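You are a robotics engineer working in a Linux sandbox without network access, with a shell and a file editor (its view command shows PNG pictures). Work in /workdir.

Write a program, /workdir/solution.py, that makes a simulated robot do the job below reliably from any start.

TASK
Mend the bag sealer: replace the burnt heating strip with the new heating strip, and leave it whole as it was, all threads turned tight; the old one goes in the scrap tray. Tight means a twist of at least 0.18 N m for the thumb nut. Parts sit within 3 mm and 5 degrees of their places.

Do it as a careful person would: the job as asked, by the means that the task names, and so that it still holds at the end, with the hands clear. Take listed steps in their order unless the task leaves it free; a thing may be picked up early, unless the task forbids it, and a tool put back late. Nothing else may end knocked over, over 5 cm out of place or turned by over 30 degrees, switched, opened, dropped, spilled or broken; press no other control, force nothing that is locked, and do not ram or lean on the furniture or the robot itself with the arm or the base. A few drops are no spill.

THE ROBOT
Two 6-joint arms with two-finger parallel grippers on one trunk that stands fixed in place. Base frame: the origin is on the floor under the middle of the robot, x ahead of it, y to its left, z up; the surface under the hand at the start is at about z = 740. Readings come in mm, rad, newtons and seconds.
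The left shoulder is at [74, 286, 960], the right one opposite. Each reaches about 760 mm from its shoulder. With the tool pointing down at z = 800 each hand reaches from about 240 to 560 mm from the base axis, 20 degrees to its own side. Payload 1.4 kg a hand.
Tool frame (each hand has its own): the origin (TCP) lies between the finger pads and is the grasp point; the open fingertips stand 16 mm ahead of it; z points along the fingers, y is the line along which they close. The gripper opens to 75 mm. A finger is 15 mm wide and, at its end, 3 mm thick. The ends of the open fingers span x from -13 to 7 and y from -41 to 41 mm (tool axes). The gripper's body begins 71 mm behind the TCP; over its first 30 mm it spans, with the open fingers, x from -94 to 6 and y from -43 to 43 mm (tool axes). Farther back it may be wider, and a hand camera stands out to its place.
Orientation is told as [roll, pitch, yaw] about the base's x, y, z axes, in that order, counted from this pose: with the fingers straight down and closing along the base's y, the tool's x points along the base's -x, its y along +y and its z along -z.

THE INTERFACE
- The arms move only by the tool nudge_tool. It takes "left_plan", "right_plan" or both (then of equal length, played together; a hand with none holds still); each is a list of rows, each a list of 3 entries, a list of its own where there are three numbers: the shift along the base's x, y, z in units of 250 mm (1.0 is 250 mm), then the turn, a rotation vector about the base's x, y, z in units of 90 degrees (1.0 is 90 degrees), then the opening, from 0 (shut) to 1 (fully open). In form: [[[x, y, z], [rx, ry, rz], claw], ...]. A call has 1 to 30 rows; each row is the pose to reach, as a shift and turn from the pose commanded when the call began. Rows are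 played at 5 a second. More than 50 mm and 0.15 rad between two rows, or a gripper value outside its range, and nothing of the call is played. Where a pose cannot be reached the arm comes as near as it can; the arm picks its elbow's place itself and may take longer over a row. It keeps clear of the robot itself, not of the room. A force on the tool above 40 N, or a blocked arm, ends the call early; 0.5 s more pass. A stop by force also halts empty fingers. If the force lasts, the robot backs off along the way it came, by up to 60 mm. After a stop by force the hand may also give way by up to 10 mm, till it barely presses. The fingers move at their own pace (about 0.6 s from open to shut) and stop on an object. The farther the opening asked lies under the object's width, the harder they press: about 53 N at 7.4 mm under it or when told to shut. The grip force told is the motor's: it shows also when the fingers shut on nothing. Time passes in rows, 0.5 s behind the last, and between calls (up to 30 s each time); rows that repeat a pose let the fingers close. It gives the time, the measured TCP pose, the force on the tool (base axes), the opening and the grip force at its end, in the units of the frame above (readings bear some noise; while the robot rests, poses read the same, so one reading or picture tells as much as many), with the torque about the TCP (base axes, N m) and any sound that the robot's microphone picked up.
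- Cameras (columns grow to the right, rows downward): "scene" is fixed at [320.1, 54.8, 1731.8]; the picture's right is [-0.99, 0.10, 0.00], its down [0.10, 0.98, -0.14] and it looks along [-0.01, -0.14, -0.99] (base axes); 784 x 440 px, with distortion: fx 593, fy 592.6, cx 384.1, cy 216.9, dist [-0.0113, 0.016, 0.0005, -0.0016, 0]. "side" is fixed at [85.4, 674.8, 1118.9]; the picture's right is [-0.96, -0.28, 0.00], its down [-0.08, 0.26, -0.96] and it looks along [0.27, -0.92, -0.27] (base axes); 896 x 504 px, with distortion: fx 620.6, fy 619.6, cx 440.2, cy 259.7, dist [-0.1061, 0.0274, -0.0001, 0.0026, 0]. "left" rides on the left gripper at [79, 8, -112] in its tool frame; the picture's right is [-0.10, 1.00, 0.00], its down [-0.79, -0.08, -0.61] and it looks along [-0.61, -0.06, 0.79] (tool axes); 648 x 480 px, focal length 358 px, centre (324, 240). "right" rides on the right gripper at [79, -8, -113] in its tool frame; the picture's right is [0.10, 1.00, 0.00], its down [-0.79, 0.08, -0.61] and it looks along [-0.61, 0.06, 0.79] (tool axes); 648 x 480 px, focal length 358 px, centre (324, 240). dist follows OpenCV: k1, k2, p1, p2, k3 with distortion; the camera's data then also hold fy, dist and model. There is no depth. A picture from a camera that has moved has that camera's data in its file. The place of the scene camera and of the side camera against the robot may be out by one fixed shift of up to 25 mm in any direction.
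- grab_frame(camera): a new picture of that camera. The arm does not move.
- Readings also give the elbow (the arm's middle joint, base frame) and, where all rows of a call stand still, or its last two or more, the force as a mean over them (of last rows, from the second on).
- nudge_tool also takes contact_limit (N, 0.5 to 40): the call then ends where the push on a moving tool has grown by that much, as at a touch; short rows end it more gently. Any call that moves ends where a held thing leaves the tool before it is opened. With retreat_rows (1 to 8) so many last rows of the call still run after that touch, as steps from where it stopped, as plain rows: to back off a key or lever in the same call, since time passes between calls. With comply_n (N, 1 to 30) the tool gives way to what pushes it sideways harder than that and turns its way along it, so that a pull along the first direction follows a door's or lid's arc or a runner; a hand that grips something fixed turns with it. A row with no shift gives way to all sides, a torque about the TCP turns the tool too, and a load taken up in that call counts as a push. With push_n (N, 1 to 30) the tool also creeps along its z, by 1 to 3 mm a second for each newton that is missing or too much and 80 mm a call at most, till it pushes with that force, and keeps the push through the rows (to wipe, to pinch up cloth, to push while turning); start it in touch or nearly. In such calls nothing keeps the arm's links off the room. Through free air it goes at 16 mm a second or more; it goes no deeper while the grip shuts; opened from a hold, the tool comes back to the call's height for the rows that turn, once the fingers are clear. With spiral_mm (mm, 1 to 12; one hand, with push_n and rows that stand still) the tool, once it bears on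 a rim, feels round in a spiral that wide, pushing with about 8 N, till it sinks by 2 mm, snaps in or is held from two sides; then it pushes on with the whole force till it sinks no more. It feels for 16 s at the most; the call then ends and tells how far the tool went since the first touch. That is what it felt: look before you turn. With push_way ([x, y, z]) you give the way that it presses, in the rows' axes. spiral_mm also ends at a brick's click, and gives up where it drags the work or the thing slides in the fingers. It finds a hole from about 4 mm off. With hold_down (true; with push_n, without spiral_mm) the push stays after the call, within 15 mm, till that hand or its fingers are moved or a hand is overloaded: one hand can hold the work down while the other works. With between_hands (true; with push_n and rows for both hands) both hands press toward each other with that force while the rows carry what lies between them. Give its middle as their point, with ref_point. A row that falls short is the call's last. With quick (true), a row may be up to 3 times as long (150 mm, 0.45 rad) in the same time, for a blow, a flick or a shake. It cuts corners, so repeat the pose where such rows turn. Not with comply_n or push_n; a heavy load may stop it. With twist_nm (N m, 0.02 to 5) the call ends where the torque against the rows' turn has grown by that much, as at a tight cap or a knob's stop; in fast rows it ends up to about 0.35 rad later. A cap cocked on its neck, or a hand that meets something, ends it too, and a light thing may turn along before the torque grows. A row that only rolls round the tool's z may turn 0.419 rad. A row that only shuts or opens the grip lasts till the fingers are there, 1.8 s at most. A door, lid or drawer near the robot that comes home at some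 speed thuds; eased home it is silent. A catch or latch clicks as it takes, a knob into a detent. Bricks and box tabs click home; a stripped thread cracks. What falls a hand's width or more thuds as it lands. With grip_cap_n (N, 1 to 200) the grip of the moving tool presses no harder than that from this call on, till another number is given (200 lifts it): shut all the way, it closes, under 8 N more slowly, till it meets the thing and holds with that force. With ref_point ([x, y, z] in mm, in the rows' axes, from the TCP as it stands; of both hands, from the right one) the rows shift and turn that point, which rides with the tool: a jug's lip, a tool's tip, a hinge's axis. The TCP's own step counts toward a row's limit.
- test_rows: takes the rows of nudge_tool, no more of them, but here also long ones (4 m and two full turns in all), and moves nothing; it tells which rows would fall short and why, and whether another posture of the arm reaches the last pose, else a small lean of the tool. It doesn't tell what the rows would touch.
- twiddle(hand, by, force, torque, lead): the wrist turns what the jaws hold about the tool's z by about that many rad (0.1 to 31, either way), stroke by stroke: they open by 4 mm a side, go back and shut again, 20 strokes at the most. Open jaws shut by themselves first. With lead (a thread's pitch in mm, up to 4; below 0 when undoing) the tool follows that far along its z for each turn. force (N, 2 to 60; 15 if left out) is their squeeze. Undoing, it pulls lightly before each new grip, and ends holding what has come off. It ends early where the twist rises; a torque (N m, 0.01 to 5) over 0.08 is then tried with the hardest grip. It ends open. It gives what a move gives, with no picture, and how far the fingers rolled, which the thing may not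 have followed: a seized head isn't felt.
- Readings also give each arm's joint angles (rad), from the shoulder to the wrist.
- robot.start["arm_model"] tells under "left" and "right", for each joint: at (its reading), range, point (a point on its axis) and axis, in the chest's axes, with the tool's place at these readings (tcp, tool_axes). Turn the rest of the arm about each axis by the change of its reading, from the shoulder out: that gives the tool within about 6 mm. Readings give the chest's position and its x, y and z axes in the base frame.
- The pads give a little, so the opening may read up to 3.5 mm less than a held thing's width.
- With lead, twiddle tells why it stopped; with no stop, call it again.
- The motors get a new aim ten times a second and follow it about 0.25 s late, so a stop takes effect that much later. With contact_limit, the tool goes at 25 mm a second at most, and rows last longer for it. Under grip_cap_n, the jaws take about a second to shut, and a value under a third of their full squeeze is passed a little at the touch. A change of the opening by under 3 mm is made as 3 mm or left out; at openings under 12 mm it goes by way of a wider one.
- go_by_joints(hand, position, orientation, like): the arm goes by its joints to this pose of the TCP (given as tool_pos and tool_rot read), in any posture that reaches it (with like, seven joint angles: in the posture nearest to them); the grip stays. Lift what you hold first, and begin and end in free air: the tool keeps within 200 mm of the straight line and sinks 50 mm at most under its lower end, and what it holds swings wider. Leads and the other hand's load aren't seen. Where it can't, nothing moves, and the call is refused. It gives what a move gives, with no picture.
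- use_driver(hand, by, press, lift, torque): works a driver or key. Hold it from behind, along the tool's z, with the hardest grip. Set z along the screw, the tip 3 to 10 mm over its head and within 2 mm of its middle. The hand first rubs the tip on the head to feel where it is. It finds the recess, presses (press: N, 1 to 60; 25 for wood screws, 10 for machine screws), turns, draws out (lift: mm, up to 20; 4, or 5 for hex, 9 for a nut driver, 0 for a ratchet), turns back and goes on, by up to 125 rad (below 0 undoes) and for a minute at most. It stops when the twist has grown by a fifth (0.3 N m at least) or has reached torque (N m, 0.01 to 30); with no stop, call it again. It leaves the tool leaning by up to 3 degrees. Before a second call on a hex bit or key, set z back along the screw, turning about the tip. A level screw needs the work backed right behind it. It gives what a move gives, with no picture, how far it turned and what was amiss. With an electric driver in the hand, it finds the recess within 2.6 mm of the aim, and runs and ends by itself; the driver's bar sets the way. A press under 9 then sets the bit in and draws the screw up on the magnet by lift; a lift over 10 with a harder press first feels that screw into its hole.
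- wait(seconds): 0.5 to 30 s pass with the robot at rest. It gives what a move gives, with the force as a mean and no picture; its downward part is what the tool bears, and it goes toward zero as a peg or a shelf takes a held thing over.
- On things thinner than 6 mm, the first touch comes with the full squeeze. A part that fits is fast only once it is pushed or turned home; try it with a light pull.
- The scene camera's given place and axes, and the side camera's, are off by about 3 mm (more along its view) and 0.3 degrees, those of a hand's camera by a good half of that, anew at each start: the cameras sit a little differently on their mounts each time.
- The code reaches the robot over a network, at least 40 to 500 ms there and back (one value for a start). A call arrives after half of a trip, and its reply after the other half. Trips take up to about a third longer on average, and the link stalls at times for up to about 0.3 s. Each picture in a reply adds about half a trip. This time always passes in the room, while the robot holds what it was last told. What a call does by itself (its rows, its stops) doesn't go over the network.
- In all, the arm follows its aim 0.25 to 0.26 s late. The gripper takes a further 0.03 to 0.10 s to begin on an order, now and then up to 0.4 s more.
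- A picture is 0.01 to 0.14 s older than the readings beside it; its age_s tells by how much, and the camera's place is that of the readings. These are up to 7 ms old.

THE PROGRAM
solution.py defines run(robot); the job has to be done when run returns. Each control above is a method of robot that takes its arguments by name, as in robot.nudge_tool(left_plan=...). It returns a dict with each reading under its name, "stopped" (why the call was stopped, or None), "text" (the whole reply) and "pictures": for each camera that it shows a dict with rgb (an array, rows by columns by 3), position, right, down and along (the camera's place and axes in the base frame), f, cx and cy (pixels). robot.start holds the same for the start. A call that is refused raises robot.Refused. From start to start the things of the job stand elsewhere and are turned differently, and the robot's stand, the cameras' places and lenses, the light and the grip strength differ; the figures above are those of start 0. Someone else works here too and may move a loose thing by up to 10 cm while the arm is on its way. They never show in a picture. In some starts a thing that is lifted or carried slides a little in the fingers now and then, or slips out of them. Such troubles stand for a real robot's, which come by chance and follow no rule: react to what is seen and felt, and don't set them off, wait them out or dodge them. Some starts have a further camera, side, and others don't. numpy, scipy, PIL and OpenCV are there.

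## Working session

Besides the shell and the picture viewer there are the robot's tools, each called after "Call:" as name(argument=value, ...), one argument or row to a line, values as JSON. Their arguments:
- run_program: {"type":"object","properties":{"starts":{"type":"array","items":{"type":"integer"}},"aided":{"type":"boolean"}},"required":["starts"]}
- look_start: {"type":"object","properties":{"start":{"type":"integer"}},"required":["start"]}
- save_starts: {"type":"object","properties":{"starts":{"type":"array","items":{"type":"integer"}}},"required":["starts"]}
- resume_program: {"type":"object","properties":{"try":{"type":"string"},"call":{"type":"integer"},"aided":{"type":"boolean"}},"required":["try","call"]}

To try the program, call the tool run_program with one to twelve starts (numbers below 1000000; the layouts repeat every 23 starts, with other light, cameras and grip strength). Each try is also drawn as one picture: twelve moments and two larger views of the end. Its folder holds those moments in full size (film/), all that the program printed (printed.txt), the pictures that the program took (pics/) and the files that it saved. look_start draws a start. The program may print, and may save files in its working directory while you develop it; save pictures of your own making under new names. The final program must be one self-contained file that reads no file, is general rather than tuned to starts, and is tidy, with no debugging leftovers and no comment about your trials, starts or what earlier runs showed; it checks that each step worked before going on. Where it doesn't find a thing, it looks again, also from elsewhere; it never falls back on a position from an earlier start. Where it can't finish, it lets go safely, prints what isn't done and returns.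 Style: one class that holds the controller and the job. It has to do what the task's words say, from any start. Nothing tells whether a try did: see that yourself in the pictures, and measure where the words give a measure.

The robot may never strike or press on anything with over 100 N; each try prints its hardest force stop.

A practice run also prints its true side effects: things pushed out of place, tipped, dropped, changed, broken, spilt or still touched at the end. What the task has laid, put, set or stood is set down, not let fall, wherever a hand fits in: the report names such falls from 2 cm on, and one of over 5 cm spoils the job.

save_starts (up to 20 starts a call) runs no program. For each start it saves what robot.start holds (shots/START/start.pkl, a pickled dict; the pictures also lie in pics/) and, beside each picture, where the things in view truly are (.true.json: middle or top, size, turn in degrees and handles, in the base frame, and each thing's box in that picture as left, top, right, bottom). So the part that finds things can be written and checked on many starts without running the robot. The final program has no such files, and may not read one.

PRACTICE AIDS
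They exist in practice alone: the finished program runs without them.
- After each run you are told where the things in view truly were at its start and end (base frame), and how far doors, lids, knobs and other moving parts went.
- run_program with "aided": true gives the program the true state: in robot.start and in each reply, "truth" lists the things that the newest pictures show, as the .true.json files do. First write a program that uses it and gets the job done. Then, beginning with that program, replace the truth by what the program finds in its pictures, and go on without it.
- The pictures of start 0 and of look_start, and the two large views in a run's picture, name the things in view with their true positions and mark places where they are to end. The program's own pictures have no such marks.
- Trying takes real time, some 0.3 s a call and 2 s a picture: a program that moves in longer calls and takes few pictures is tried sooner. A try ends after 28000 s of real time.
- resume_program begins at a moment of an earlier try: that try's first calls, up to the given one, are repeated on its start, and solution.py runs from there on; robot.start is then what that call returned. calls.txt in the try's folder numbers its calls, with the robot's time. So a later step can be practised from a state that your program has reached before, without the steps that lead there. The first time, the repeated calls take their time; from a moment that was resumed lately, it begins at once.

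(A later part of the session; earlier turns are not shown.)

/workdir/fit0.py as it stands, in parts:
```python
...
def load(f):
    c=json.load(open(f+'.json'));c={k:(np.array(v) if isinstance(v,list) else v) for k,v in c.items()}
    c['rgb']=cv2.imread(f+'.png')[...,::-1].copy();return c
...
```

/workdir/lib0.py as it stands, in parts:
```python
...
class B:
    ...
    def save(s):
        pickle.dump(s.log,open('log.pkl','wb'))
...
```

Call:
run_program(
  starts=[252,253,254,255,256,257,258,259,260,261,262,263],
)

```text
start 252: the program ran to its end; ended at 873 s after 407 calls; force stops 0; side effects: none; picture: runs/097_start252/film.png
truly, at the start (base frame, mm): bag sealer middle [478.0, -62.0, 803.0], turned -90.0 degrees; new heating strip middle [248.0, -108.0, 748.0], turned -100.0 degrees; strip cover middle [482.0, -34.0, 823.0], turned -90.0 degrees; thumb nut middle [483.0, 74.0, 836.0], turned -90.0 degrees; thumb nut middle [482.0, -142.0, 836.0], turned -90.0 degrees; burnt heating strip middle [482.0, -34.0, 821.0], turned -90.0 degrees; scrap tray top [338.0, 276.0, 744.0], turned -171.0 degrees; spares tray middle [243.0, -107.0, 748.0], turned -100.0 degrees; sealer arm middle [481.0, -336.0, 958.0], turned to 140.0 degrees (shut 0.0, open 140.0); scrap tray middle [338.0, 276.0, 748.0], turned -171.0 degrees; bag sealer leaflet middle [674.0, 7.0, 873.0], turned -93.0 degrees
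truly, at the end (base frame, mm): bag sealer middle [478.0, -62.0, 803.0], turned -90.0 degrees; new heating strip middle [483.0, -33.0, 821.0], turned -90.0 degrees; strip cover middle [482.0, -33.0, 823.0], turned -90.0 degrees; thumb nut middle [483.0, 74.0, 836.0], turned -151.0 degrees; thumb nut middle [482.0, -142.0, 836.0], turned -145.0 degrees; burnt heating strip middle [336.0, 273.0, 748.0], turned 10.0 degrees; scrap tray top [338.0, 276.0, 744.0], turned -171.0 degrees; sealer arm middle [481.0, -336.0, 958.0], turned to 140.0 degrees (shut 0.0, open 140.0); scrap tray middle [338.0, 276.0, 748.0], turned -171.0 degrees; spares tray middle [243.0, -107.0, 748.0], turned -100.0 degrees
truly, parts that move: sealer arm turns from 0 (shut) to 140 (open) degrees: 140 at the start, 140 to 140 on the way, 140 at the end
The sealer is mended.

start 253: the program ran to its end; ended at 819 s after 375 calls; force stops 0; side effects: none; picture: runs/097_start253/film.png
truly, at the start (base frame, mm): bag sealer middle [472.0, -126.0, 803.0], turned -97.0 degrees; new heating strip middle [277.0, -247.0, 748.0], turned -95.0 degrees; strip cover middle [480.0, -98.0, 823.0], turned -97.0 degrees; thumb nut middle [493.0, 9.0, 836.0], turned -97.0 degrees; thumb nut middle [466.0, -206.0, 836.0], turned -97.0 degrees; scrap tray top [326.0, 146.0, 744.0], turned 174.0 degrees; sealer arm middle [441.0, -398.0, 958.0], turned to 140.0 degrees (shut 0.0, open 140.0); spares tray middle [256.0, -241.0, 748.0], turned -101.0 degrees; scrap tray middle [326.0, 146.0, 748.0], turned 174.0 degrees; bag sealer leaflet middle [674.0, -124.0, 873.0], turned -91.0 degrees
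truly, at the end (base frame, mm): bag sealer middle [472.0, -126.0, 803.0], turned -97.0 degrees; new heating strip middle [481.0, -98.0, 821.0], turned -98.0 degrees; strip cover middle [481.0, -98.0, 823.0], turned -97.0 degrees; thumb nut middle [494.0, 9.0, 836.0], turned -108.0 degrees; thumb nut middle [466.0, -206.0, 836.0], turned -140.0 degrees; burnt heating strip middle [330.0, 149.0, 748.0], turned 175.0 degrees; scrap tray top [326.0, 146.0, 744.0], turned 174.0 degrees; sealer arm middle [441.0, -398.0, 958.0], turned to 140.0 degrees (shut 0.0, open 140.0); spares tray middle [256.0, -241.0, 748.0], turned -101.0 degrees; scrap tray middle [326.0, 146.0, 748.0], turned 174.0 degrees
truly, parts that move: sealer arm turns from 0 (shut) to 140 (open) degrees: 140 at the start, 140 to 140 on the way, 140 at the end
The sealer is mended.

start 254: the program ran to its end; ended at 841 s after 366 calls; force stops 0; side effects: none; picture: runs/097_start254/film.png
truly, at the start (base frame, mm): bag sealer middle [468.0, -73.0, 803.0], turned -99.0 degrees; new heating strip middle [283.0, -43.0, 748.0], turned 107.0 degrees; strip cover middle [476.0, -46.0, 823.0], turned -99.0 degrees; thumb nut middle [493.0, 60.0, 836.0], turned -99.0 degrees; thumb nut middle [460.0, -153.0, 836.0], turned -99.0 degrees; scrap tray top [383.0, 282.0, 744.0], turned -174.0 degrees; sealer arm middle [431.0, -345.0, 958.0], turned to 140.0 degrees (shut 0.0, open 140.0); spares tray middle [295.0, -78.0, 748.0], turned -86.0 degrees; scrap tray middle [383.0, 282.0, 748.0], turned -174.0 degrees
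truly, at the end (base frame, mm): bag sealer middle [468.0, -73.0, 803.0], turned -99.0 degrees; new heating strip middle [477.0, -46.0, 821.0], turned 81.0 degrees; strip cover middle [477.0, -46.0, 823.0], turned 81.0 degrees; thumb nut middle [493.0, 60.0, 836.0], turned 166.0 degrees; thumb nut middle [460.0, -153.0, 836.0], turned -171.0 degrees; burnt heating strip middle [403.0, 275.0, 748.0], turned 5.0 degrees; scrap tray top [383.0, 282.0, 744.0], turned -174.0 degrees; sealer arm middle [431.0, -345.0, 958.0], turned to 140.0 degrees (shut 0.0, open 140.0); scrap tray middle [383.0, 282.0, 748.0], turned -174.0 degrees; spares tray middle [295.0, -78.0, 748.0], turned -86.0 degrees
truly, parts that move: sealer arm turns from 0 (shut) to 140 (open) degrees: 140 at the start, 140 to 140 on the way, 140 at the end
Setback: the strip cover isn't where it was.
The sealer is mended.

start 255: the program ran to its end; ended at 1227 s after 490 calls; force stops 0; side effects: none; picture: runs/097_start255/film.png
truly, at the start (base frame, mm): bag sealer middle [446.0, -79.0, 803.0], turned -88.0 degrees; new heating strip middle [237.0, -75.0, 748.0], turned -92.0 degrees; strip cover middle [449.0, -51.0, 823.0], turned -88.0 degrees; thumb nut middle [445.0, 57.0, 836.0], turned -88.0 degrees; thumb nut middle [454.0, -159.0, 836.0], turned -88.0 degrees; burnt heating strip middle [449.0, -51.0, 821.0], turned -88.0 degrees; scrap tray top [366.0, 228.0, 744.0], turned -161.0 degrees; sealer arm middle [461.0, -353.0, 958.0], turned to 140.0 degrees (shut 0.0, open 140.0); spares tray middle [232.0, -75.0, 748.0], turned -92.0 degrees; scrap tray middle [366.0, 228.0, 748.0], turned -161.0 degrees; bag sealer leaflet middle [673.0, -18.0, 873.0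], turned -95.0 degrees
truly, at the end (base frame, mm): bag sealer middle [446.0, -79.0, 803.0], turned -88.0 degrees; new heating strip middle [449.0, -50.0, 821.0], turned -88.0 degrees; strip cover middle [450.0, -50.0, 823.0], turned -88.0 degrees; thumb nut middle [444.0, 57.0, 836.0], turned -135.0 degrees; thumb nut middle [453.0, -159.0, 836.0], turned 155.0 degrees; burnt heating strip middle [372.0, 227.0, 748.0], turned 18.0 degrees; scrap tray top [366.0, 228.0, 744.0], turned -161.0 degrees; sealer arm middle [462.0, -353.0, 958.0], turned to 140.0 degrees (shut 0.0, open 140.0); scrap tray middle [366.0, 228.0, 748.0], turned -161.0 degrees; spares tray middle [232.0, -75.0, 748.0], turned -92.0 degrees
truly, parts that move: sealer arm turns from 0 (shut) to 140 (open) degrees: 140 at the start, 140 to 140 on the way, 140 at the end
Setback: the new strip slipped out of the fingers.
Setback: the rear nut slipped out of the fingers.
The sealer is mended.

start 256: the program ran to its end; ended at 802 s after 371 calls; force stops 0; side effects: none; picture: runs/097_start256/film.png
truly, at the start (base frame, mm): bag sealer middle [467.0, -121.0, 803.0], turned -98.0 degrees; new heating strip middle [275.0, -66.0, 748.0], turned -90.0 degrees; strip cover middle [475.0, -94.0, 823.0], turned -98.0 degrees; thumb nut middle [490.0, 13.0, 836.0], turned -98.0 degrees; thumb nut middle [460.0, -201.0, 836.0], turned -98.0 degrees; scrap tray top [377.0, 194.0, 744.0], turned 180.0 degrees; sealer arm middle [432.0, -393.0, 958.0], turned to 140.0 degrees (shut 0.0, open 140.0); scrap tray middle [377.0, 194.0, 748.0], turned 180.0 degrees; spares tray middle [270.0, -66.0, 748.0], turned -90.0 degrees; bag sealer leaflet middle [672.0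, -107.0, 873.0], turned -93.0 degrees
truly, at the end (base frame, mm): bag sealer middle [467.0, -121.0, 803.0], turned -98.0 degrees; new heating strip middle [476.0, -93.0, 821.0], turned -98.0 degrees; strip cover middle [476.0, -93.0, 823.0], turned -98.0 degrees; thumb nut middle [490.0, 13.0, 836.0], turned -166.0 degrees; thumb nut middle [460.0, -201.0, 836.0], turned -141.0 degrees; burnt heating strip middle [400.0, 173.0, 748.0], turned -1.0 degrees; scrap tray top [377.0, 194.0, 744.0], turned 180.0 degrees; sealer arm middle [432.0, -393.0, 958.0], turned to 140.0 degrees (shut 0.0, open 140.0); scrap tray middle [377.0, 194.0, 748.0], turned 180.0 degrees; spares tray middle [270.0, -66.0, 748.0], turned -90.0 degrees
truly, parts that move: sealer arm turns from 0 (shut) to 140 (open) degrees: 140 at the start, 140 to 140 on the way, 140 at the end
The sealer is mended.

start 257: the program ran to its end; ended at 808 s after 356 calls; force stops 0; side effects: none; picture: runs/097_start257/film.png
truly, at the start (base frame, mm): bag sealer middle [442.0, -47.0, 803.0], turned -97.0 degrees; new heating strip middle [243.0, -80.0, 748.0], turned 88.0 degrees; strip cover middle [450.0, -20.0, 823.0], turned -97.0 degrees; thumb nut middle [463.0, 87.0, 836.0], turned -97.0 degrees; thumb nut middle [436.0, -127.0, 836.0], turned -97.0 degrees; burnt heating strip middle [450.0, -20.0, 821.0], turned -97.0 degrees; scrap tray top [344.0, 268.0, 744.0], turned 178.0 degrees; sealer arm middle [410.0, -319.0, 958.0], turned to 140.0 degrees (shut 0.0, open 140.0); scrap tray middle [344.0, 268.0, 748.0], turned 178.0 degrees; spares tray middle [248.0, -53.0, 748.0], turned -90.0 degrees; bag sealer leaflet middle [675.0, 57.0, 873.0], turned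 -85.0 degrees
truly, at the end (base frame, mm): bag sealer middle [441.0, -47.0, 803.0], turned -97.0 degrees; new heating strip middle [450.0, -19.0, 821.0], turned 83.0 degrees; strip cover middle [450.0, -19.0, 823.0], turned -97.0 degrees; thumb nut middle [462.0, 87.0, 836.0], turned -158.0 degrees; thumb nut middle [435.0, -127.0, 836.0], turned -168.0 degrees; burnt heating strip middle [358.0, 263.0, 748.0], turned -2.0 degrees; scrap tray top [344.0, 268.0, 744.0], turned 178.0 degrees; sealer arm middle [411.0, -320.0, 958.0], turned to 140.0 degrees (shut 0.0, open 140.0); scrap tray middle [344.0, 268.0, 748.0], turned 178.0 degrees; spares tray middle [248.0, -53.0, 748.0], turned -90.0 degrees
truly, parts that move: sealer arm turns from 0 (shut) to 140 (open) degrees: 140 at the start, 140 to 140 on the way, 140 at the end
The sealer is mended.

start 258: the program ran to its end; ended at 770 s after 354 calls; force stops 0; side effects: none; picture: runs/097_start258/film.png
truly, at the start (base frame, mm): bag sealer middle [445.0, -44.0, 803.0], turned -89.0 degrees; new heating strip middle [221.0, -89.0, 748.0], turned 93.0 degrees; strip cover middle [449.0, -16.0, 823.0], turned -89.0 degrees; thumb nut middle [447.0, 92.0, 836.0], turned -89.0 degrees; thumb nut middle [451.0, -124.0, 836.0], turned -89.0 degrees; burnt heating strip middle [449.0, -16.0, 821.0], turned -89.0 degrees; scrap tray top [391.0, 277.0, 744.0], turned 177.0 degrees; sealer arm middle [454.0, -318.0, 958.0], turned to 140.0 degrees (shut 0.0, open 140.0); spares tray middle [245.0, -61.0, 748.0], turned -99.0 degrees; scrap tray middle [391.0, 277.0, 748.0], turned 177.0 degrees; bag sealer leaflet middle [670.0, -84.0, 873.0], turned -106.0 degrees
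truly, at the end (base frame, mm): bag sealer middle [445.0, -44.0, 803.0], turned -89.0 degrees; new heating strip middle [449.0, -16.0, 821.0], turned 91.0 degrees; strip cover middle [449.0, -15.0, 823.0], turned -89.0 degrees; thumb nut middle [447.0, 92.0, 836.0], turned -147.0 degrees; thumb nut middle [451.0, -124.0, 836.0], turned -120.0 degrees; burnt heating strip middle [397.0, 274.0, 748.0], turned -3.0 degrees; scrap tray top [391.0, 277.0, 744.0], turned 177.0 degrees; sealer arm middle [454.0, -318.0, 958.0], turned to 140.0 degrees (shut 0.0, open 140.0); scrap tray middle [391.0, 277.0, 748.0], turned 177.0 degrees; spares tray middle [244.0, -61.0, 748.0], turned -99.0 degrees
truly, parts that move: sealer arm turns from 0 (shut) to 140 (open) degrees: 140 at the start, 140 to 140 on the way, 140 at the end
The sealer is mended.

start 259: the program ran to its end; ended at 868 s after 382 calls; force stops 0; side effects: none; picture: runs/097_start259/film.png
truly, at the start (base frame, mm): bag sealer middle [460.0, -120.0, 803.0], turned -104.0 degrees; new heating strip middle [254.0, -145.0, 748.0], turned 95.0 degrees; strip cover middle [471.0, -94.0, 823.0], turned -104.0 degrees; thumb nut middle [497.0, 11.0, 836.0], turned -104.0 degrees; thumb nut middle [445.0, -199.0, 836.0], turned -104.0 degrees; burnt heating strip middle [471.0, -94.0, 821.0], turned -104.0 degrees; scrap tray top [438.0, 143.0, 744.0], turned -180.0 degrees; sealer arm middle [398.0, -387.0, 958.0], turned to 140.0 degrees (shut 0.0, open 140.0); spares tray middle [281.0, -122.0, 748.0], turned -84.0 degrees; scrap tray middle [438.0, 143.0, 748.0], turned -180.0 degrees; bag sealer leaflet middle [722.0, -174.0, 873.0], turned -100.0 degrees
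truly, at the end (base frame, mm): bag sealer middle [459.0, -120.0, 803.0], turned -104.0 degrees; new heating strip middle [471.0, -93.0, 821.0], turned 76.0 degrees; strip cover middle [471.0, -94.0, 823.0], turned -104.0 degrees; thumb nut middle [496.0, 11.0, 836.0], turned -146.0 degrees; thumb nut middle [444.0, -199.0, 836.0], turned 175.0 degrees; burnt heating strip middle [451.0, 136.0, 748.0], turned -1.0 degrees; scrap tray top [438.0, 143.0, 744.0], turned -180.0 degrees; sealer arm middle [398.0, -387.0, 958.0], turned to 140.0 degrees (shut 0.0, open 140.0); spares tray middle [281.0, -122.0, 748.0], turned -84.0 degrees; scrap tray middle [438.0, 143.0, 748.0], turned -180.0 degrees
truly, parts that move: sealer arm turns from 0 (shut) to 140 (open) degrees: 140 at the start, 140 to 140 on the way, 140 at the end
The sealer is mended.

start 260: the program ran to its end; ended at 937 s after 483 calls; force stops 0; side effects: none; picture: runs/097_start260/film.png
truly, at the start (base frame, mm): bag sealer middle [441.0, -194.0, 803.0], turned -113.0 degrees; new heating strip middle [246.0, -168.0, 748.0], turned -89.0 degrees; strip cover middle [456.0, -170.0, 823.0], turned -113.0 degrees; thumb nut middle [497.0, -70.0, 836.0], turned -113.0 degrees; thumb nut middle [414.0, -270.0, 836.0], turned -113.0 degrees; scrap tray top [364.0, 136.0, 744.0], turned -165.0 degrees; sealer arm middle [339.0, -449.0, 958.0], turned to 140.0 degrees (shut 0.0, open 140.0); spares tray middle [241.0, -168.0, 748.0], turned -89.0 degrees; scrap tray middle [364.0, 136.0, 748.0], turned -165.0 degrees; bag sealer leaflet middle [674.0, -147.0, 873.0], turned -93.0 degrees
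truly, at the end (base frame, mm): bag sealer middle [442.0, -194.0, 803.0], turned -113.0 degrees; new heating strip middle [457.0, -170.0, 821.0], turned -113.0 degrees; strip cover middle [458.0, -169.0, 823.0], turned -113.0 degrees; thumb nut middle [499.0, -71.0, 836.0], turned -169.0 degrees; thumb nut middle [414.0, -269.0, 836.0], turned -145.0 degrees; burnt heating strip middle [374.0, 145.0, 748.0], turned -165.0 degrees; scrap tray top [364.0, 136.0, 744.0], turned -165.0 degrees; sealer arm middle [339.0, -448.0, 958.0], turned to 140.0 degrees (shut 0.0, open 140.0); spares tray middle [241.0, -168.0, 748.0], turned -89.0 degrees; scrap tray middle [364.0, 136.0, 748.0], turned -165.0 degrees
truly, parts that move: sealer arm turns from 0 (shut) to 140 (open) degrees: 140 at the start, 140 to 140 on the way, 140 at the end
Setback: the fingers don't get around the strip cover.
Setback: the fingers don't get around the strip cover.
Setback: the fingers don't get around the strip cover.
The sealer is mended.

start 261: the program ran to its end; ended at 1153 s after 605 calls; force stops 0; side effects: none; picture: runs/097_start261/film.png
truly, at the start (base frame, mm): bag sealer middle [466.0, -63.0, 803.0], turned -75.0 degrees; new heating strip middle [288.0, -2.0, 748.0], turned -88.0 degrees; strip cover middle [462.0, -34.0, 823.0], turned -75.0 degrees; thumb nut middle [435.0, 70.0, 836.0], turned -75.0 degrees; thumb nut middle [490.0, -139.0, 836.0], turned -75.0 degrees; scrap tray top [383.0, 276.0, 744.0], turned -176.0 degrees; scrap tray middle [383.0, 276.0, 748.0], turned -176.0 degrees; sealer arm middle [539.0, -327.0, 958.0], turned to 140.0 degrees (shut 0.0, open 140.0); spares tray middle [284.0, -27.0, 748.0], turned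 -97.0 degrees
truly, at the end (base frame, mm): bag sealer middle [465.0, -62.0, 803.0], turned -75.0 degrees; new heating strip middle [462.0, -34.0, 821.0], turned -75.0 degrees; strip cover middle [463.0, -33.0, 823.0], turned -75.0 degrees; thumb nut middle [435.0, 70.0, 836.0], turned -137.0 degrees; thumb nut middle [490.0, -139.0, 836.0], turned -111.0 degrees; burnt heating strip middle [402.0, 275.0, 751.0], turned 3.0 degrees; scrap tray top [383.0, 276.0, 744.0], turned -176.0 degrees; scrap tray middle [383.0, 276.0, 748.0], turned -176.0 degrees; sealer arm middle [539.0, -327.0, 958.0], turned to 140.0 degrees (shut 0.0, open 140.0); spares tray middle [284.0, -27.0, 748.0], turned -97.0 degrees
truly, parts that move: sealer arm turns from 0 (shut) to 140 (open) degrees: 140 at the start, 140 to 140 on the way, 140 at the end
Setback: the burnt strip slipped out of the fingers.
Setback: the burnt strip isn't where it seemed to be.
Setback: the strip cover doesn't go onto its stud.
The sealer is mended.

start 262: the program ran to its end; ended at 919 s after 427 calls; force stops 0; side effects: none; picture: runs/097_start262/film.png
truly, at the start (base frame, mm): bag sealer middle [434.0, -133.0, 803.0], turned -99.0 degrees; new heating strip middle [178.0, -143.0, 744.0], turned 90.0 degrees; strip cover middle [443.0, -106.0, 823.0], turned -99.0 degrees; thumb nut middle [460.0, 0.0, 836.0], turned -99.0 degrees; thumb nut middle [425.0, -213.0, 836.0], turned -99.0 degrees; scrap tray top [326.0, 144.0, 744.0], turned -178.0 degrees; spares tray middle [271.0, -161.0, 748.0], turned -92.0 degrees; sealer arm middle [394.0, -405.0, 958.0], turned to 140.0 degrees (shut 0.0, open 140.0); scrap tray middle [326.0, 144.0, 748.0], turned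 -178.0 degrees; bag sealer leaflet middle [676.0, -97.0, 873.0], turned -81.0 degrees
truly, at the end (base frame, mm): bag sealer middle [434.0, -133.0, 803.0], turned -99.0 degrees; new heating strip middle [443.0, -105.0, 821.0], turned 81.0 degrees; strip cover middle [442.0, -107.0, 823.0], turned -99.0 degrees; thumb nut middle [459.0, 1.0, 836.0], turned -158.0 degrees; thumb nut middle [425.0, -213.0, 836.0], turned -163.0 degrees; burnt heating strip middle [333.0, 144.0, 748.0], turned -178.0 degrees; scrap tray top [326.0, 144.0, 744.0], turned -178.0 degrees; sealer arm middle [395.0, -404.0, 958.0], turned to 140.0 degrees (shut 0.0, open 140.0); spares tray middle [271.0, -161.0, 748.0], turned -92.0 degrees; scrap tray middle [326.0, 144.0, 748.0], turned -178.0 degrees
truly, parts that move: sealer arm turns from 0 (shut) to 140 (open) degrees: 140 at the start, 140 to 140 on the way, 140 at the end
Setback: the rear nut isn't where it was.
The sealer is mended.

start 263: the program ran to its end; ended at 812 s after 358 calls; force stops 0; side effects: none; picture: runs/097_start263/film.png
truly, at the start (base frame, mm): bag sealer middle [485.0, -179.0, 803.0], turned -87.0 degrees; new heating strip middle [308.0, -178.0, 748.0], turned 107.0 degrees; strip cover middle [488.0, -151.0, 823.0], turned -87.0 degrees; thumb nut middle [482.0, -43.0, 836.0], turned -87.0 degrees; thumb nut middle [493.0, -259.0, 836.0], turned -87.0 degrees; burnt heating strip middle [488.0, -151.0, 821.0], turned -87.0 degrees; scrap tray top [379.0, 182.0, 744.0], turned 171.0 degrees; sealer arm middle [502.0, -453.0, 958.0], turned to 140.0 degrees (shut 0.0, open 140.0); spares tray middle [306.0, -146.0, 748.0], turned -93.0 degrees; scrap tray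 middle [379.0, 182.0, 748.0], turned 171.0 degrees
truly, at the end (base frame, mm): bag sealer middle [485.0, -179.0, 803.0], turned -87.0 degrees; new heating strip middle [487.0, -150.0, 821.0], turned -87.0 degrees; strip cover middle [488.0, -150.0, 823.0], turned -87.0 degrees; thumb nut middle [482.0, -43.0, 836.0], turned -148.0 degrees; thumb nut middle [493.0, -259.0, 836.0], turned -122.0 degrees; burnt heating strip middle [392.0, 183.0, 748.0], turned 170.0 degrees; scrap tray top [379.0, 182.0, 744.0], turned 171.0 degrees; sealer arm middle [502.0, -453.0, 958.0], turned to 140.0 degrees (shut 0.0, open 140.0); spares tray middle [306.0, -146.0, 748.0], turned -93.0 degrees; scrap tray middle [379.0, 182.0, 748.0], turned 171.0 degrees
truly, parts that move: sealer arm turns from 0 (shut) to 140 (open) degrees: 140 at the start, 140 to 140 on the way, 140 at the end
The sealer is mended.
```

View /workdir/runs/097_start261/film.png

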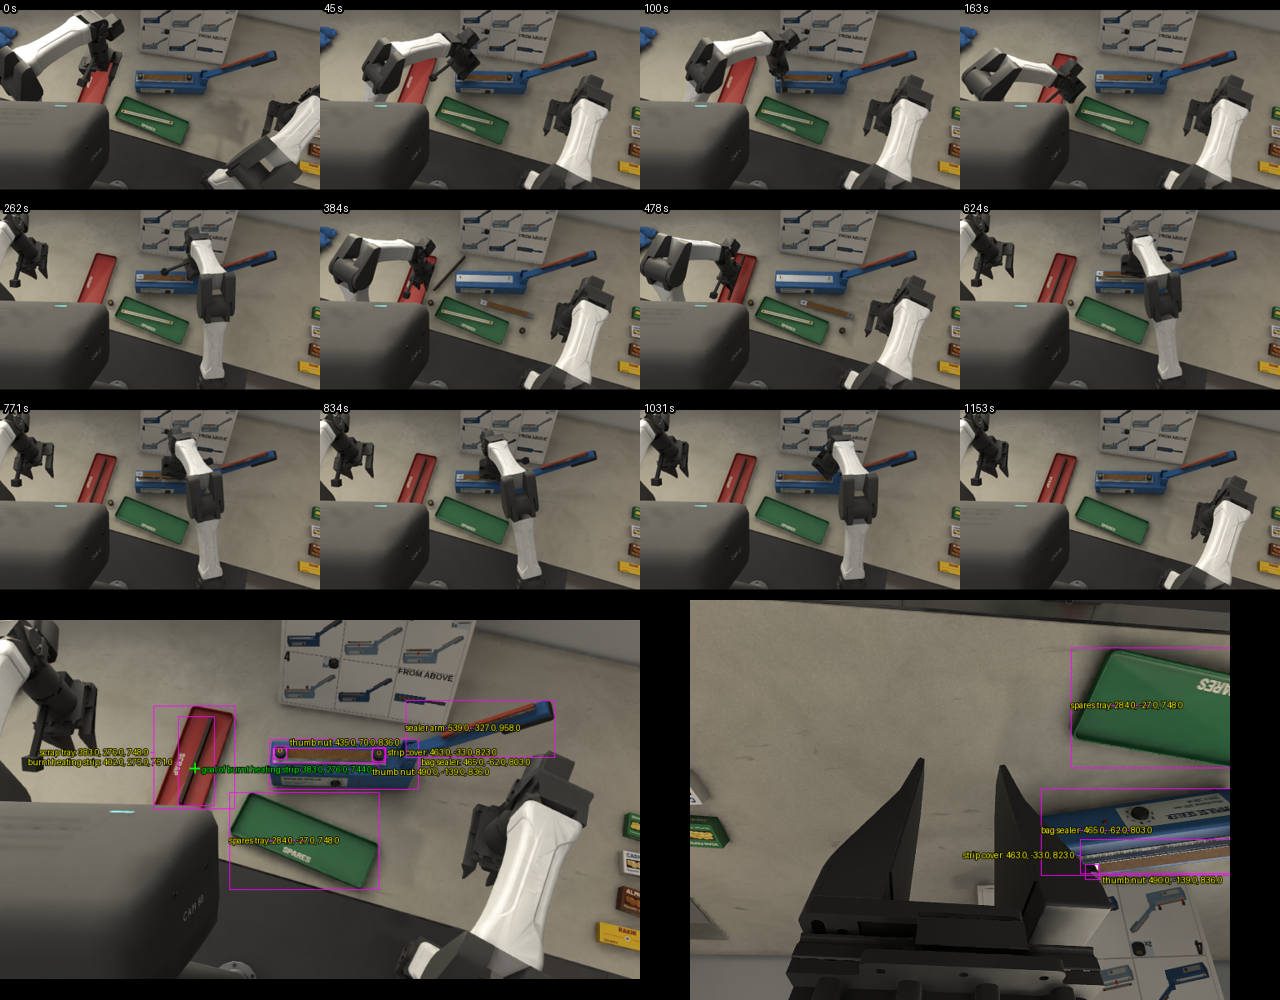

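View /workdir/runs/097_start254/film.png

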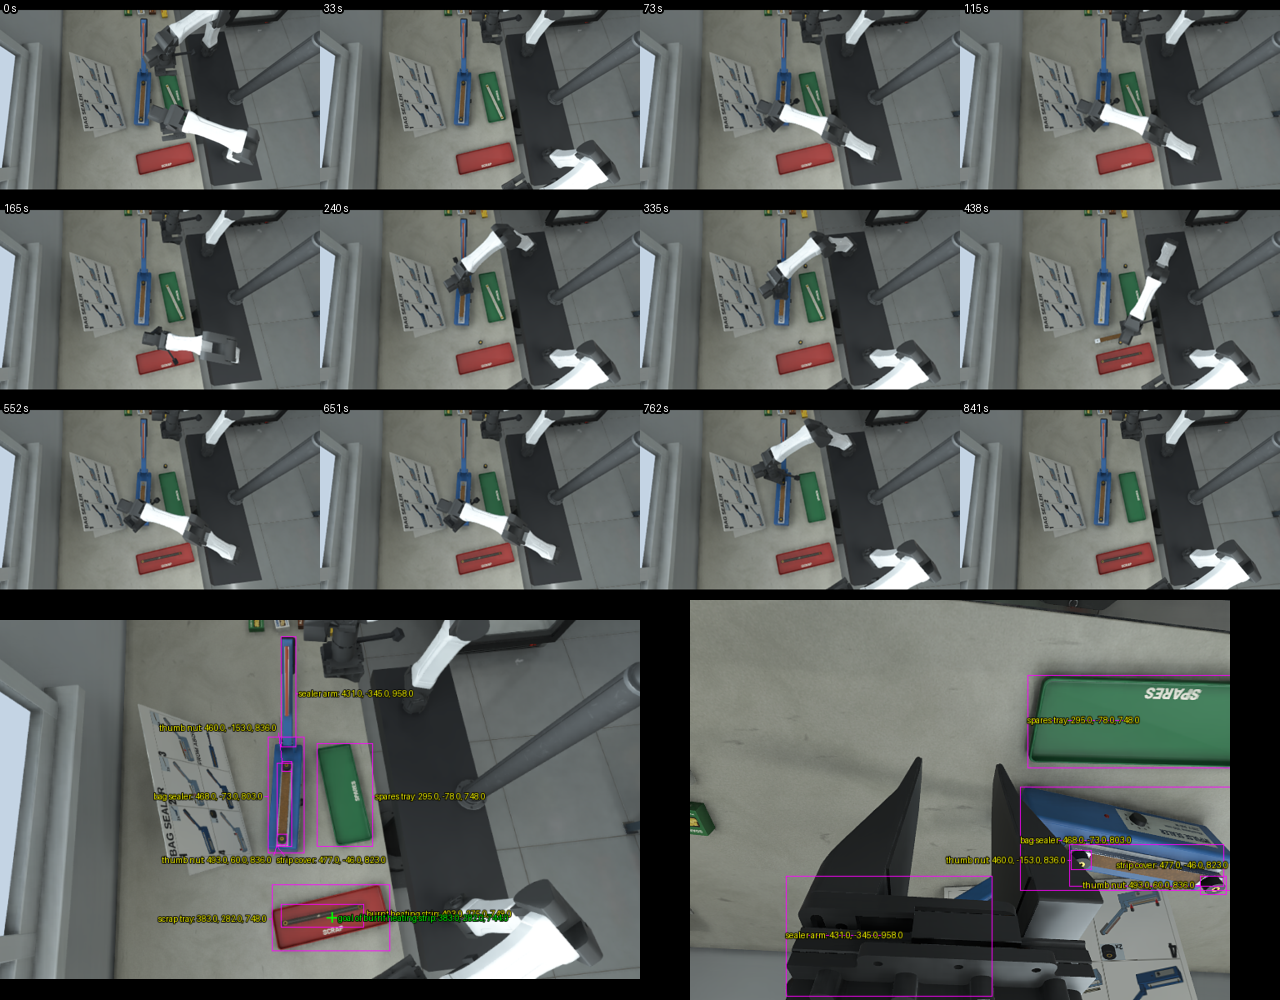

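```bash
cd /workdir; md5sum solution.py; sed -n '/    def hover/,/    def reserve_spots/p' src/c_job.py; sed -n '/    def fetch/,/    def uncover/p' src/c_job.py; sed -n '/    def install/,$p' src/c_job.py; grep -n -A4 "^def aligned" src/*.py
```

```text
4254ab55d83c045d77878da81c9bfa88  solution.py
    def hover(self, name, pose):
        """How high a part has to be over that pose to be carried freely."""
        return OVER_STUDS if pose[2, 3] > TABLE + RAIL and not self.parts[name].round else HOVER

    def room_at_part(self, hand, name, pose, grip, opening):
        """The room that a hand has around a part and above it, the table apart; none if it can't see it from there."""
        eye = (raised(pose @ grip, HOVER) @ self.camera[hand])[:3, 3]
        near_end = at(grip, TIP) * (1, 0, 0) - (min(40, self.parts[name].half[0]), 0, 0)
        if behind_stand(eye, at(pose, near_end) - eye):
            return -50
        blocks = self.blocks(PARTS if pose[2, 3] > TABLE + RAIL else [name], name == self.stray)[1:]
        room, above = self.room(hand, pose @ grip, opening, blocks), raised(pose @ grip, self.hover(name, pose))
        return room if room < 0 else min(room, self.room(hand, above, opening, blocks))

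    def way_to_hold(self, hand, name, pose, grip, margin=1.5):
        """Of the equal turns of a part at a pose, a roomy one in which the hand can hold it by that grip, or None.

        The cover is kept the same way round unless that leaves hardly any room.
        """
        ways, best = [pose @ flat((0, 0, 0), np.pi * k) for k in (0, 1)], None
        if self.parts[name].round:
            yaw = np.arctan2(pose[1, 3] - 300 * SIDE[hand], pose[0, 3] - 60)
            ways = [flat(pose[:3, 3], yaw + k * DEG) for k in (0, 20, -20, 40, -40, 60, -60, 80, -80, 100, -100)]
        for way in ways:
            room = self.room_at_part(hand, name, way, grip, self.parts[name].opening)
            if room > margin:
                best, margin = way, room
                if room > (12 if self.parts[name].round else 4 if name == "cover" else 8):
                    break
        return best

    def holds(self, name, poses, grips, margin=1.5):
        """Each (hand, grip, pose) by which a part can be held at one of the poses; after setbacks, in another order."""
        first = self.tries // 2 % len(grips)
        for grip in grips[first:] + grips[:first]:
            for hand in ("right", "left") if self.tries < 4 else ("left", "right"):
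                ways = (self.way_to_hold(hand, name, pose, grip, margin) for pose in poses)
                way = next((way for way in ways if way is not None), None)
                if way is not None:
                    yield SimpleNamespace(hand=hand, grip=grip, pose=way)

    def bare_table(self):
        """A grid of places on the table, and how far the table or the spares tray is seen to be bare around each."""
        tops = [top_view(view, TABLE, (390, -65), (240, 540), 5) for view in self.overviews]
        places = tops[0][0]
        bare = np.any([(maps["table"] + maps["green"] > 0.5) & seen for _, maps, seen in tops], axis=0)
        bare = (bare & (places[..., 0] < 565)).astype(np.uint8)
        bare = cv2.morphologyEx(bare, cv2.MORPH_CLOSE, np.ones((3, 3), np.uint8))
        return places, cv2.distanceTransform(bare, cv2.DIST_L2, 3) * 5

    def barred_to(self, name):
        """Where a part isn't put down: by other things or the table's edge, beyond the hinge, in the scrap tray."""
        taken = {other: pose for other, pose in self.reserved.items() if other in self.fitted} | self.lying
        return self.blocks([name])[1:] + BODY + [
            (np.eye(4), (0, -900, 0), (self.edge + 30 * (name in NUTS), 900, 839)),
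            (self.sealer(), (-900, -300, -RAIL), (-150, 50, 0)), (self.lying["scrap"], (-160, -55, -4), (160, 55, 12)),
            *[(pose, self.parts[other].hull[0] - 10, self.parts[other].hull[-1] + 10)
              for other, pose in taken.items() if other in PARTS and other != name]]

    def free_spots(self, name, near):
        """Places on the table or in the spares tray where a part can lie with room around it, the nearest first."""
        thing = self.parts[name]
        places, clear = self.bare_table()
        yaws = [0] if thing.round else yaw_of(self.sealer()) + np.arange(-90, 90, 15) * DEG
        points = places[::3, ::3][clear[::3, ::3] > 20] + thing.depth * UP
        poses = np.repeat([flat((0, 0, 0), yaw) for yaw in yaws], len(points), axis=0)
        poses[:, :3, 3] = np.tile(points, (len(yaws), 1))
        balls = np.tile(thing.balls, (len(poses), 1, 1))
        balls[..., :3] = thing.balls[:, :3] @ poses[:, :3, :3].transpose(0, 2, 1) + poses[:, None, :3, 3]
        cells = (balls[..., 1::-1] - places[0, 0, 1::-1]) / 5
        free = np.minimum(gap(balls, self.barred_to(name)), sample(clear, cells).min(1) - thing.half[1])
        cost = (np.linalg.norm(poses[:, :2, 3] - near[:2, 3], axis=1) + 4 * np.maximum(0, poses[:, 0, 3] - 480)
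                - 5 * np.minimum(free, 35) - 60 * abs(poses[:, :3, 0] @ near[:3, 0]))
        if thing.round:    # a nut is hard to get at beside the sealer, under its lever, close by and far out
            cost -= 3 * np.minimum(gap(balls, [(self.sealer(), (-900, -400, -RAIL), (145, 60, 0))]), 90)
            cost += 3 * np.maximum(0, abs(poses[:, 0, 3] - 360) - 60)
        if name == self.stray:    # turning it over takes room, which the lever leaves little of
            cost += 3 * np.maximum(0, -280 - at(inv(self.sealer()), poses[:, :3, 3])[:, 0])
        return (raised(poses[i], self.floor_at(poses[i, :3, 3]) - TABLE) for i in np.argsort(cost) if free[i] > 12)

    def can_get_to(self, name, take):
        """Whether there is a free way from home to above a part that is held like that."""
        above = raised(take.pose @ take.grip, HOVER)
        return self.route(take.hand, self.home(take.hand), above, self.parts[name].opening, None)

    def can_carry(self, name, take, pose):
        """Whether there is a free way from above where a part is taken to above that pose."""
        start, goal = (raised(end @ take.grip, self.hover(name, end)) for end in (take.pose, pose))
        return self.route(take.hand, start, goal, 24, SimpleNamespace(name=name, pose=inv(take.grip), shifts=[0]))

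    def takes(self, name, grips):
        """Each (hand, grip, pose) by which a part can be reached and held where it is; if need be, without room."""
        holds = partial(self.holds, name, [self.place_of(name)], grips)
        return (take for take in holds(1.5 if any(holds()) else -3) if self.can_get_to(name, take))

    def way_to_park(self, name, takes, then=None):
        """A free spot and the one of the ways to take the part that can put it there.

        then: ways to hold it, one of which must be able to take it from that spot.
        """
        def within_reach(spot, hold):
            return all(self.way_to_hold(hold.hand, name, frame(shift) @ spot, hold.grip) is not None
                       for shift in box((-6, 6), (-6, 6), (0,)))

        def spots_for(take, margin):
            for spot in self.free_spots(name, take.pose):
                way = self.way_to_hold(take.hand, name, spot, take.grip, margin)
                if (way is not None and self.room(take.hand, raised(way @ take.grip, 60), 32, self.blocks()) > 20
                        and any(within_reach(spot, hold) for hold in then or [take])):
                    yield SimpleNamespace(hand=take.hand, grip=take.grip, pose=way)

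        for margin, some in zip((9, 1.5), tee(takes)):
            for take in some:
                for put in islice(spots_for(take, margin), 8):
                    if self.can_carry(name, take, put.pose) and self.can_get_to(name, put):
                        return take, put.pose
        raise Setback(f"no place to put the {self.parts[name].title} down")

    def ways_to_goal(self, name):
        """The ways to hold a part where it is to end: the burnt strip in the scrap tray, the others on the sealer."""
        if name in NUTS:
            return [self.plan_turning(name)]
        if name == "old":
            spots = [self.lying["scrap"] @ flat((x, y, self.parts[name].depth), yaw * DEG) for x, y, yaw in SCRAP_SPOTS]
            return list(self.holds(name, spots, self.parts[name].grips[:5]))
        seats, grips = [self.sealer() @ self.parts[name].seat], self.parts[name].grips
        return list(self.holds(name, seats, grips[:3])) or list(self.holds(name, seats, grips[:5], 0))

    def way_to_take(self, name, ends):
        """The first of the given ways to hold a part that can bring it there, and how it is taken then; or None."""
        for end in ends:
            pose = self.way_to_hold(end.hand, name, self.place_of(name), end.grip)
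            take = SimpleNamespace(hand=end.hand, grip=end.grip, pose=pose)
            if pose is not None and self.can_get_to(name, take) and self.can_carry(name, take, end.pose):
                return end, take
        return None

    def way_to_move(self, name, then):
        """As way_to_park, by any grip. If need be the cover leaves the sealer for any spot, and is moved on later."""
        try:
            return self.way_to_park(name, self.takes(name, self.parts[name].grips), then)
        except Setback:
            if then and name == "cover" and name in self.fitted:
                return self.way_to_move(name, None)
            raise

    def way_to_hook(self, name, hands, beyond=0):
        """For a part close along the robot's stand: a hand, its pose behind the part, and how far it can drag it.

        beyond: how much farther out than usual the part may lie.
        """
        thing, pose, blocks = self.parts[name], self.place_of(name), self.blocks([name])[1:]
        if pose[0, 3] + abs(pose[0, 0] * at(thing.grips[0], TIP)[0]) - thing.half[1] > 178 + beyond:
            return None
        balls = np.column_stack([at(pose, thing.balls[:, :3]), thing.balls[:, 3]])
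        free = next((far for far in range(70) if gap(balls + (far, 0, 0, 0), blocks) < 2), 70) - 14
        hands = sorted(hands, key=lambda hand: -SIDE[hand] * pose[1, 3], reverse=self.tries > 2)    # the nearer first
        for hand, tilt, lean, side in product(hands, (24, 28, 33, 38, 44, 50), (0, 20), (1, -1)):
            tool = hand_pose(pose[:3, 3] - (thing.half[1] + 8, 0, 3), side * np.pi / 2, lean, side * tilt)
            room = partial(self.room, hand, opening=0, blocks=blocks)
            fars = list(takewhile(lambda far: room(frame((far, 0, 0)) @ tool) > 2, range(free + 1)))
            if len(fars) > 4 and min(room(frame((x, 0, z)) @ tool) for x, z in ((0, 9), (HOVER, HOVER))) > 2:
                return SimpleNamespace(hand=hand, tool=tool, far=fars[-1])
        return None

    def reserve_spots(self):
    def fetch(self, name, ends):
        """Take a part in one of the given ways to hold it at its goal; if need be, by way of a free spot.

        Returns that way.
        """
        way = self.way_to_take(name, ends)
        if ends and not way:
            self.park(name, ends)
            way = self.way_to_take(name, ends)
        if not way:
            raise Setback(f"no hand can bring the {self.parts[name].title} to its place")
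        end, take = way
        self.grasp(name, take.hand, self.approach(name, take))
        self.lift()
        return end

    def park(self, name, then):
        """Move a part to a free spot from which one of those ways to hold it can take it."""
        self.drag_out(name)
        take, spot = self.way_to_move(name, then)
        self.grasp(name, take.hand, self.approach(name, take))
        self.lift()
        self.put(spot)

    # ------------------------------------------------------------ a fallen part

    def is_fit(self, name):
        """Whether a part can go to its place the way it lies; the burnt strip may lie either way up."""
        return self.parts[name] is PARTS[name] or name == "old"

    def uncover(self):
    def install(self, name):
        """Put a bar onto the studs."""
        end = self.fetch(name, self.ways_to_goal(name))
        for _ in range(3):
            self.travel(end.hand, raised(end.pose, OVER_STUDS) @ inv(self.held.pose))
            goal = self.onto_studs(end.pose)
            if self.is_seated(goal, self.tool(end.hand) @ self.held.pose):
                self.fitted[name] = 0.0
                self.let_go(end.hand, self.parts[name].opening)
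                return self.check_seat(name, goal)
            self.rise(end.hand, OVER_STUDS, 4.0)
        raise Setback(f"the {self.parts[name].title} doesn't go down on both studs")
src/c_job.py:64:def aligned(pose, other):
src/c_job.py-65-    """Of a symmetric part's two equal poses, the one whose x points more like the other's."""
src/c_job.py-66-    return pose @ flat((0, 0, 0), np.pi * (pose[:3, 0] @ other[:3, 0] < 0))
src/c_job.py-67-
src/c_job.py-68-
```

```bash
cd /workdir; ls shots | head -5; f=$(ls shots/0/pics/*scene*.true.json shots/0/*scene*.true.json 2>/dev/null | head -1); echo $f; python3 -c "
import json,sys
d=json.load(open('$f'))
for t in (d if isinstance(d,list) else d.get('things',d)): print(t)" | cut -c1-420; ls runs/097_start254/pics | wc -l; ls runs/097_start254/pics | grep png | tr '\n' ' '
```

```text
0
1
10
11
12
shots/0/pics/000_scene.true.json
{'name': 'bag sealer', 'centre': [472.0, -126.0, 803.0], 'size': [320.0, 93.0, 126.0], 'yaw': -97.0, 'tilt': 0, 'foot_top_z': [740.0, 866.0], 'box': [237, 84, 305, 296]}
{'name': 'new heating strip', 'centre': [277.0, -247.0, 748.0], 'size': [236.0, 14.0, 9.0], 'yaw': -95.0, 'tilt': 0, 'foot_top_z': [744.0, 753.0], 'box': [382, 52, 393, 187]}
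{'name': 'strip cover', 'centre': [480.0, -98.0, 823.0], 'size': [246.0, 24.0, 11.0], 'yaw': -97.0, 'tilt': 0, 'foot_top_z': [818.0, 829.0], 'box': [255, 132, 280, 290]}
{'name': 'thumb nut', 'centre': [493.0, 9.0, 836.0], 'size': [26.0, 26.0, 14.0], 'yaw': -97.0, 'tilt': 0, 'foot_top_z': [829.0, 843.0], 'box': [252, 271, 271, 288]}
{'name': 'thumb nut', 'centre': [466.0, -206.0, 836.0], 'size': [26.0, 26.0, 14.0], 'yaw': -97.0, 'tilt': 0, 'foot_top_z': [829.0, 843.0], 'box': [260, 131, 278, 149]}
{'name': 'burnt heating strip', 'centre': [480.0, -98.0, 821.0], 'size': [236.0, 14.0, 9.0], 'yaw': -97.0, 'tilt': 0, 'foot_top_z': [817.0, 826.0]}
{'name': 'scrap tray', 'top': [326.0, 146.0, 744.0], 'size': [314.0, 104.0], 'yaw': 174.0}
{'name': 'sealer arm', 'centre': [441.0, -398.0, 958.0], 'moves': 'turns', 'axis': [0.99, -0.13, 0.0], 'pivot': [458.0, -270.0, 854.0], 'now': 140.0, 'shut_open': [0.0, 140.0], 'box': [258, 79, 269, 102]}
{'name': 'spares tray', 'centre': [256.0, -241.0, 748.0], 'size': [320.0, 110.0, 16.0], 'yaw': -101.0, 'tilt': 0, 'foot_top_z': [740.0, 756.0], 'box': [360, 29, 439, 214]}
{'name': 'scrap tray', 'centre': [326.0, 146.0, 748.0], 'size': [320.0, 110.0, 16.0], 'yaw': 174.0, 'tilt': 0, 'foot_top_z': [740.0, 756.0], 'box': [283, 321, 483, 392]}
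{'name': 'bag sealer leaflet', 'centre': [674.0, -124.0, 873.0], 'size': [420.0, 193.0, 265.0], 'yaw': -91.0, 'tilt': 0, 'foot_top_z': [740.0, 1005.0], 'box': [36, 29, 223, 360]}
106
000_left.png 000_right.png 000_scene.png 000_side.png 003_scene.png 005_left.png 006_right.png 007_scene.png 008_left.png 009_right.png 011_left.png 014_left.png 018_right.png 020_right.png 023_scene.png 024_left.png 025_right.png 029_left.png 085_left.png 096_right.png 146_right.png 155_right.png 162_right.png 173_left.png 182_scene.png 184_left.png 193_right.png 201_right.png 204_right.png 209_right.png 211_right.png 216_right.png 222_left.png 226_right.png 229_scene.png 231_scene.png 232_left.png 233_right.png 236_left.png 245_left.png 253_right.png 261_right.png 264_right.png 269_right.png 273_right.png 280_left.png 283_left.png 290_left.png 348_right.png 355_right.png 413_scene.png 414_left.png 415_right.png 
```

```bash
cd /workdir; python3 - <<'EOF'
from PIL import Image
d='runs/097_start254/pics/'
n=['201_right','209_right','226_right','236_left','253_right','273_right']
im=Image.new('RGB',(648*3,960))
for i,k in enumerate(n): im.paste(Image.open(d+k+'.png').convert('RGB'),(648*(i%3),480*(i//3)))
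im.save('v/ends.png')
EOF
```

```text
(no output)
```

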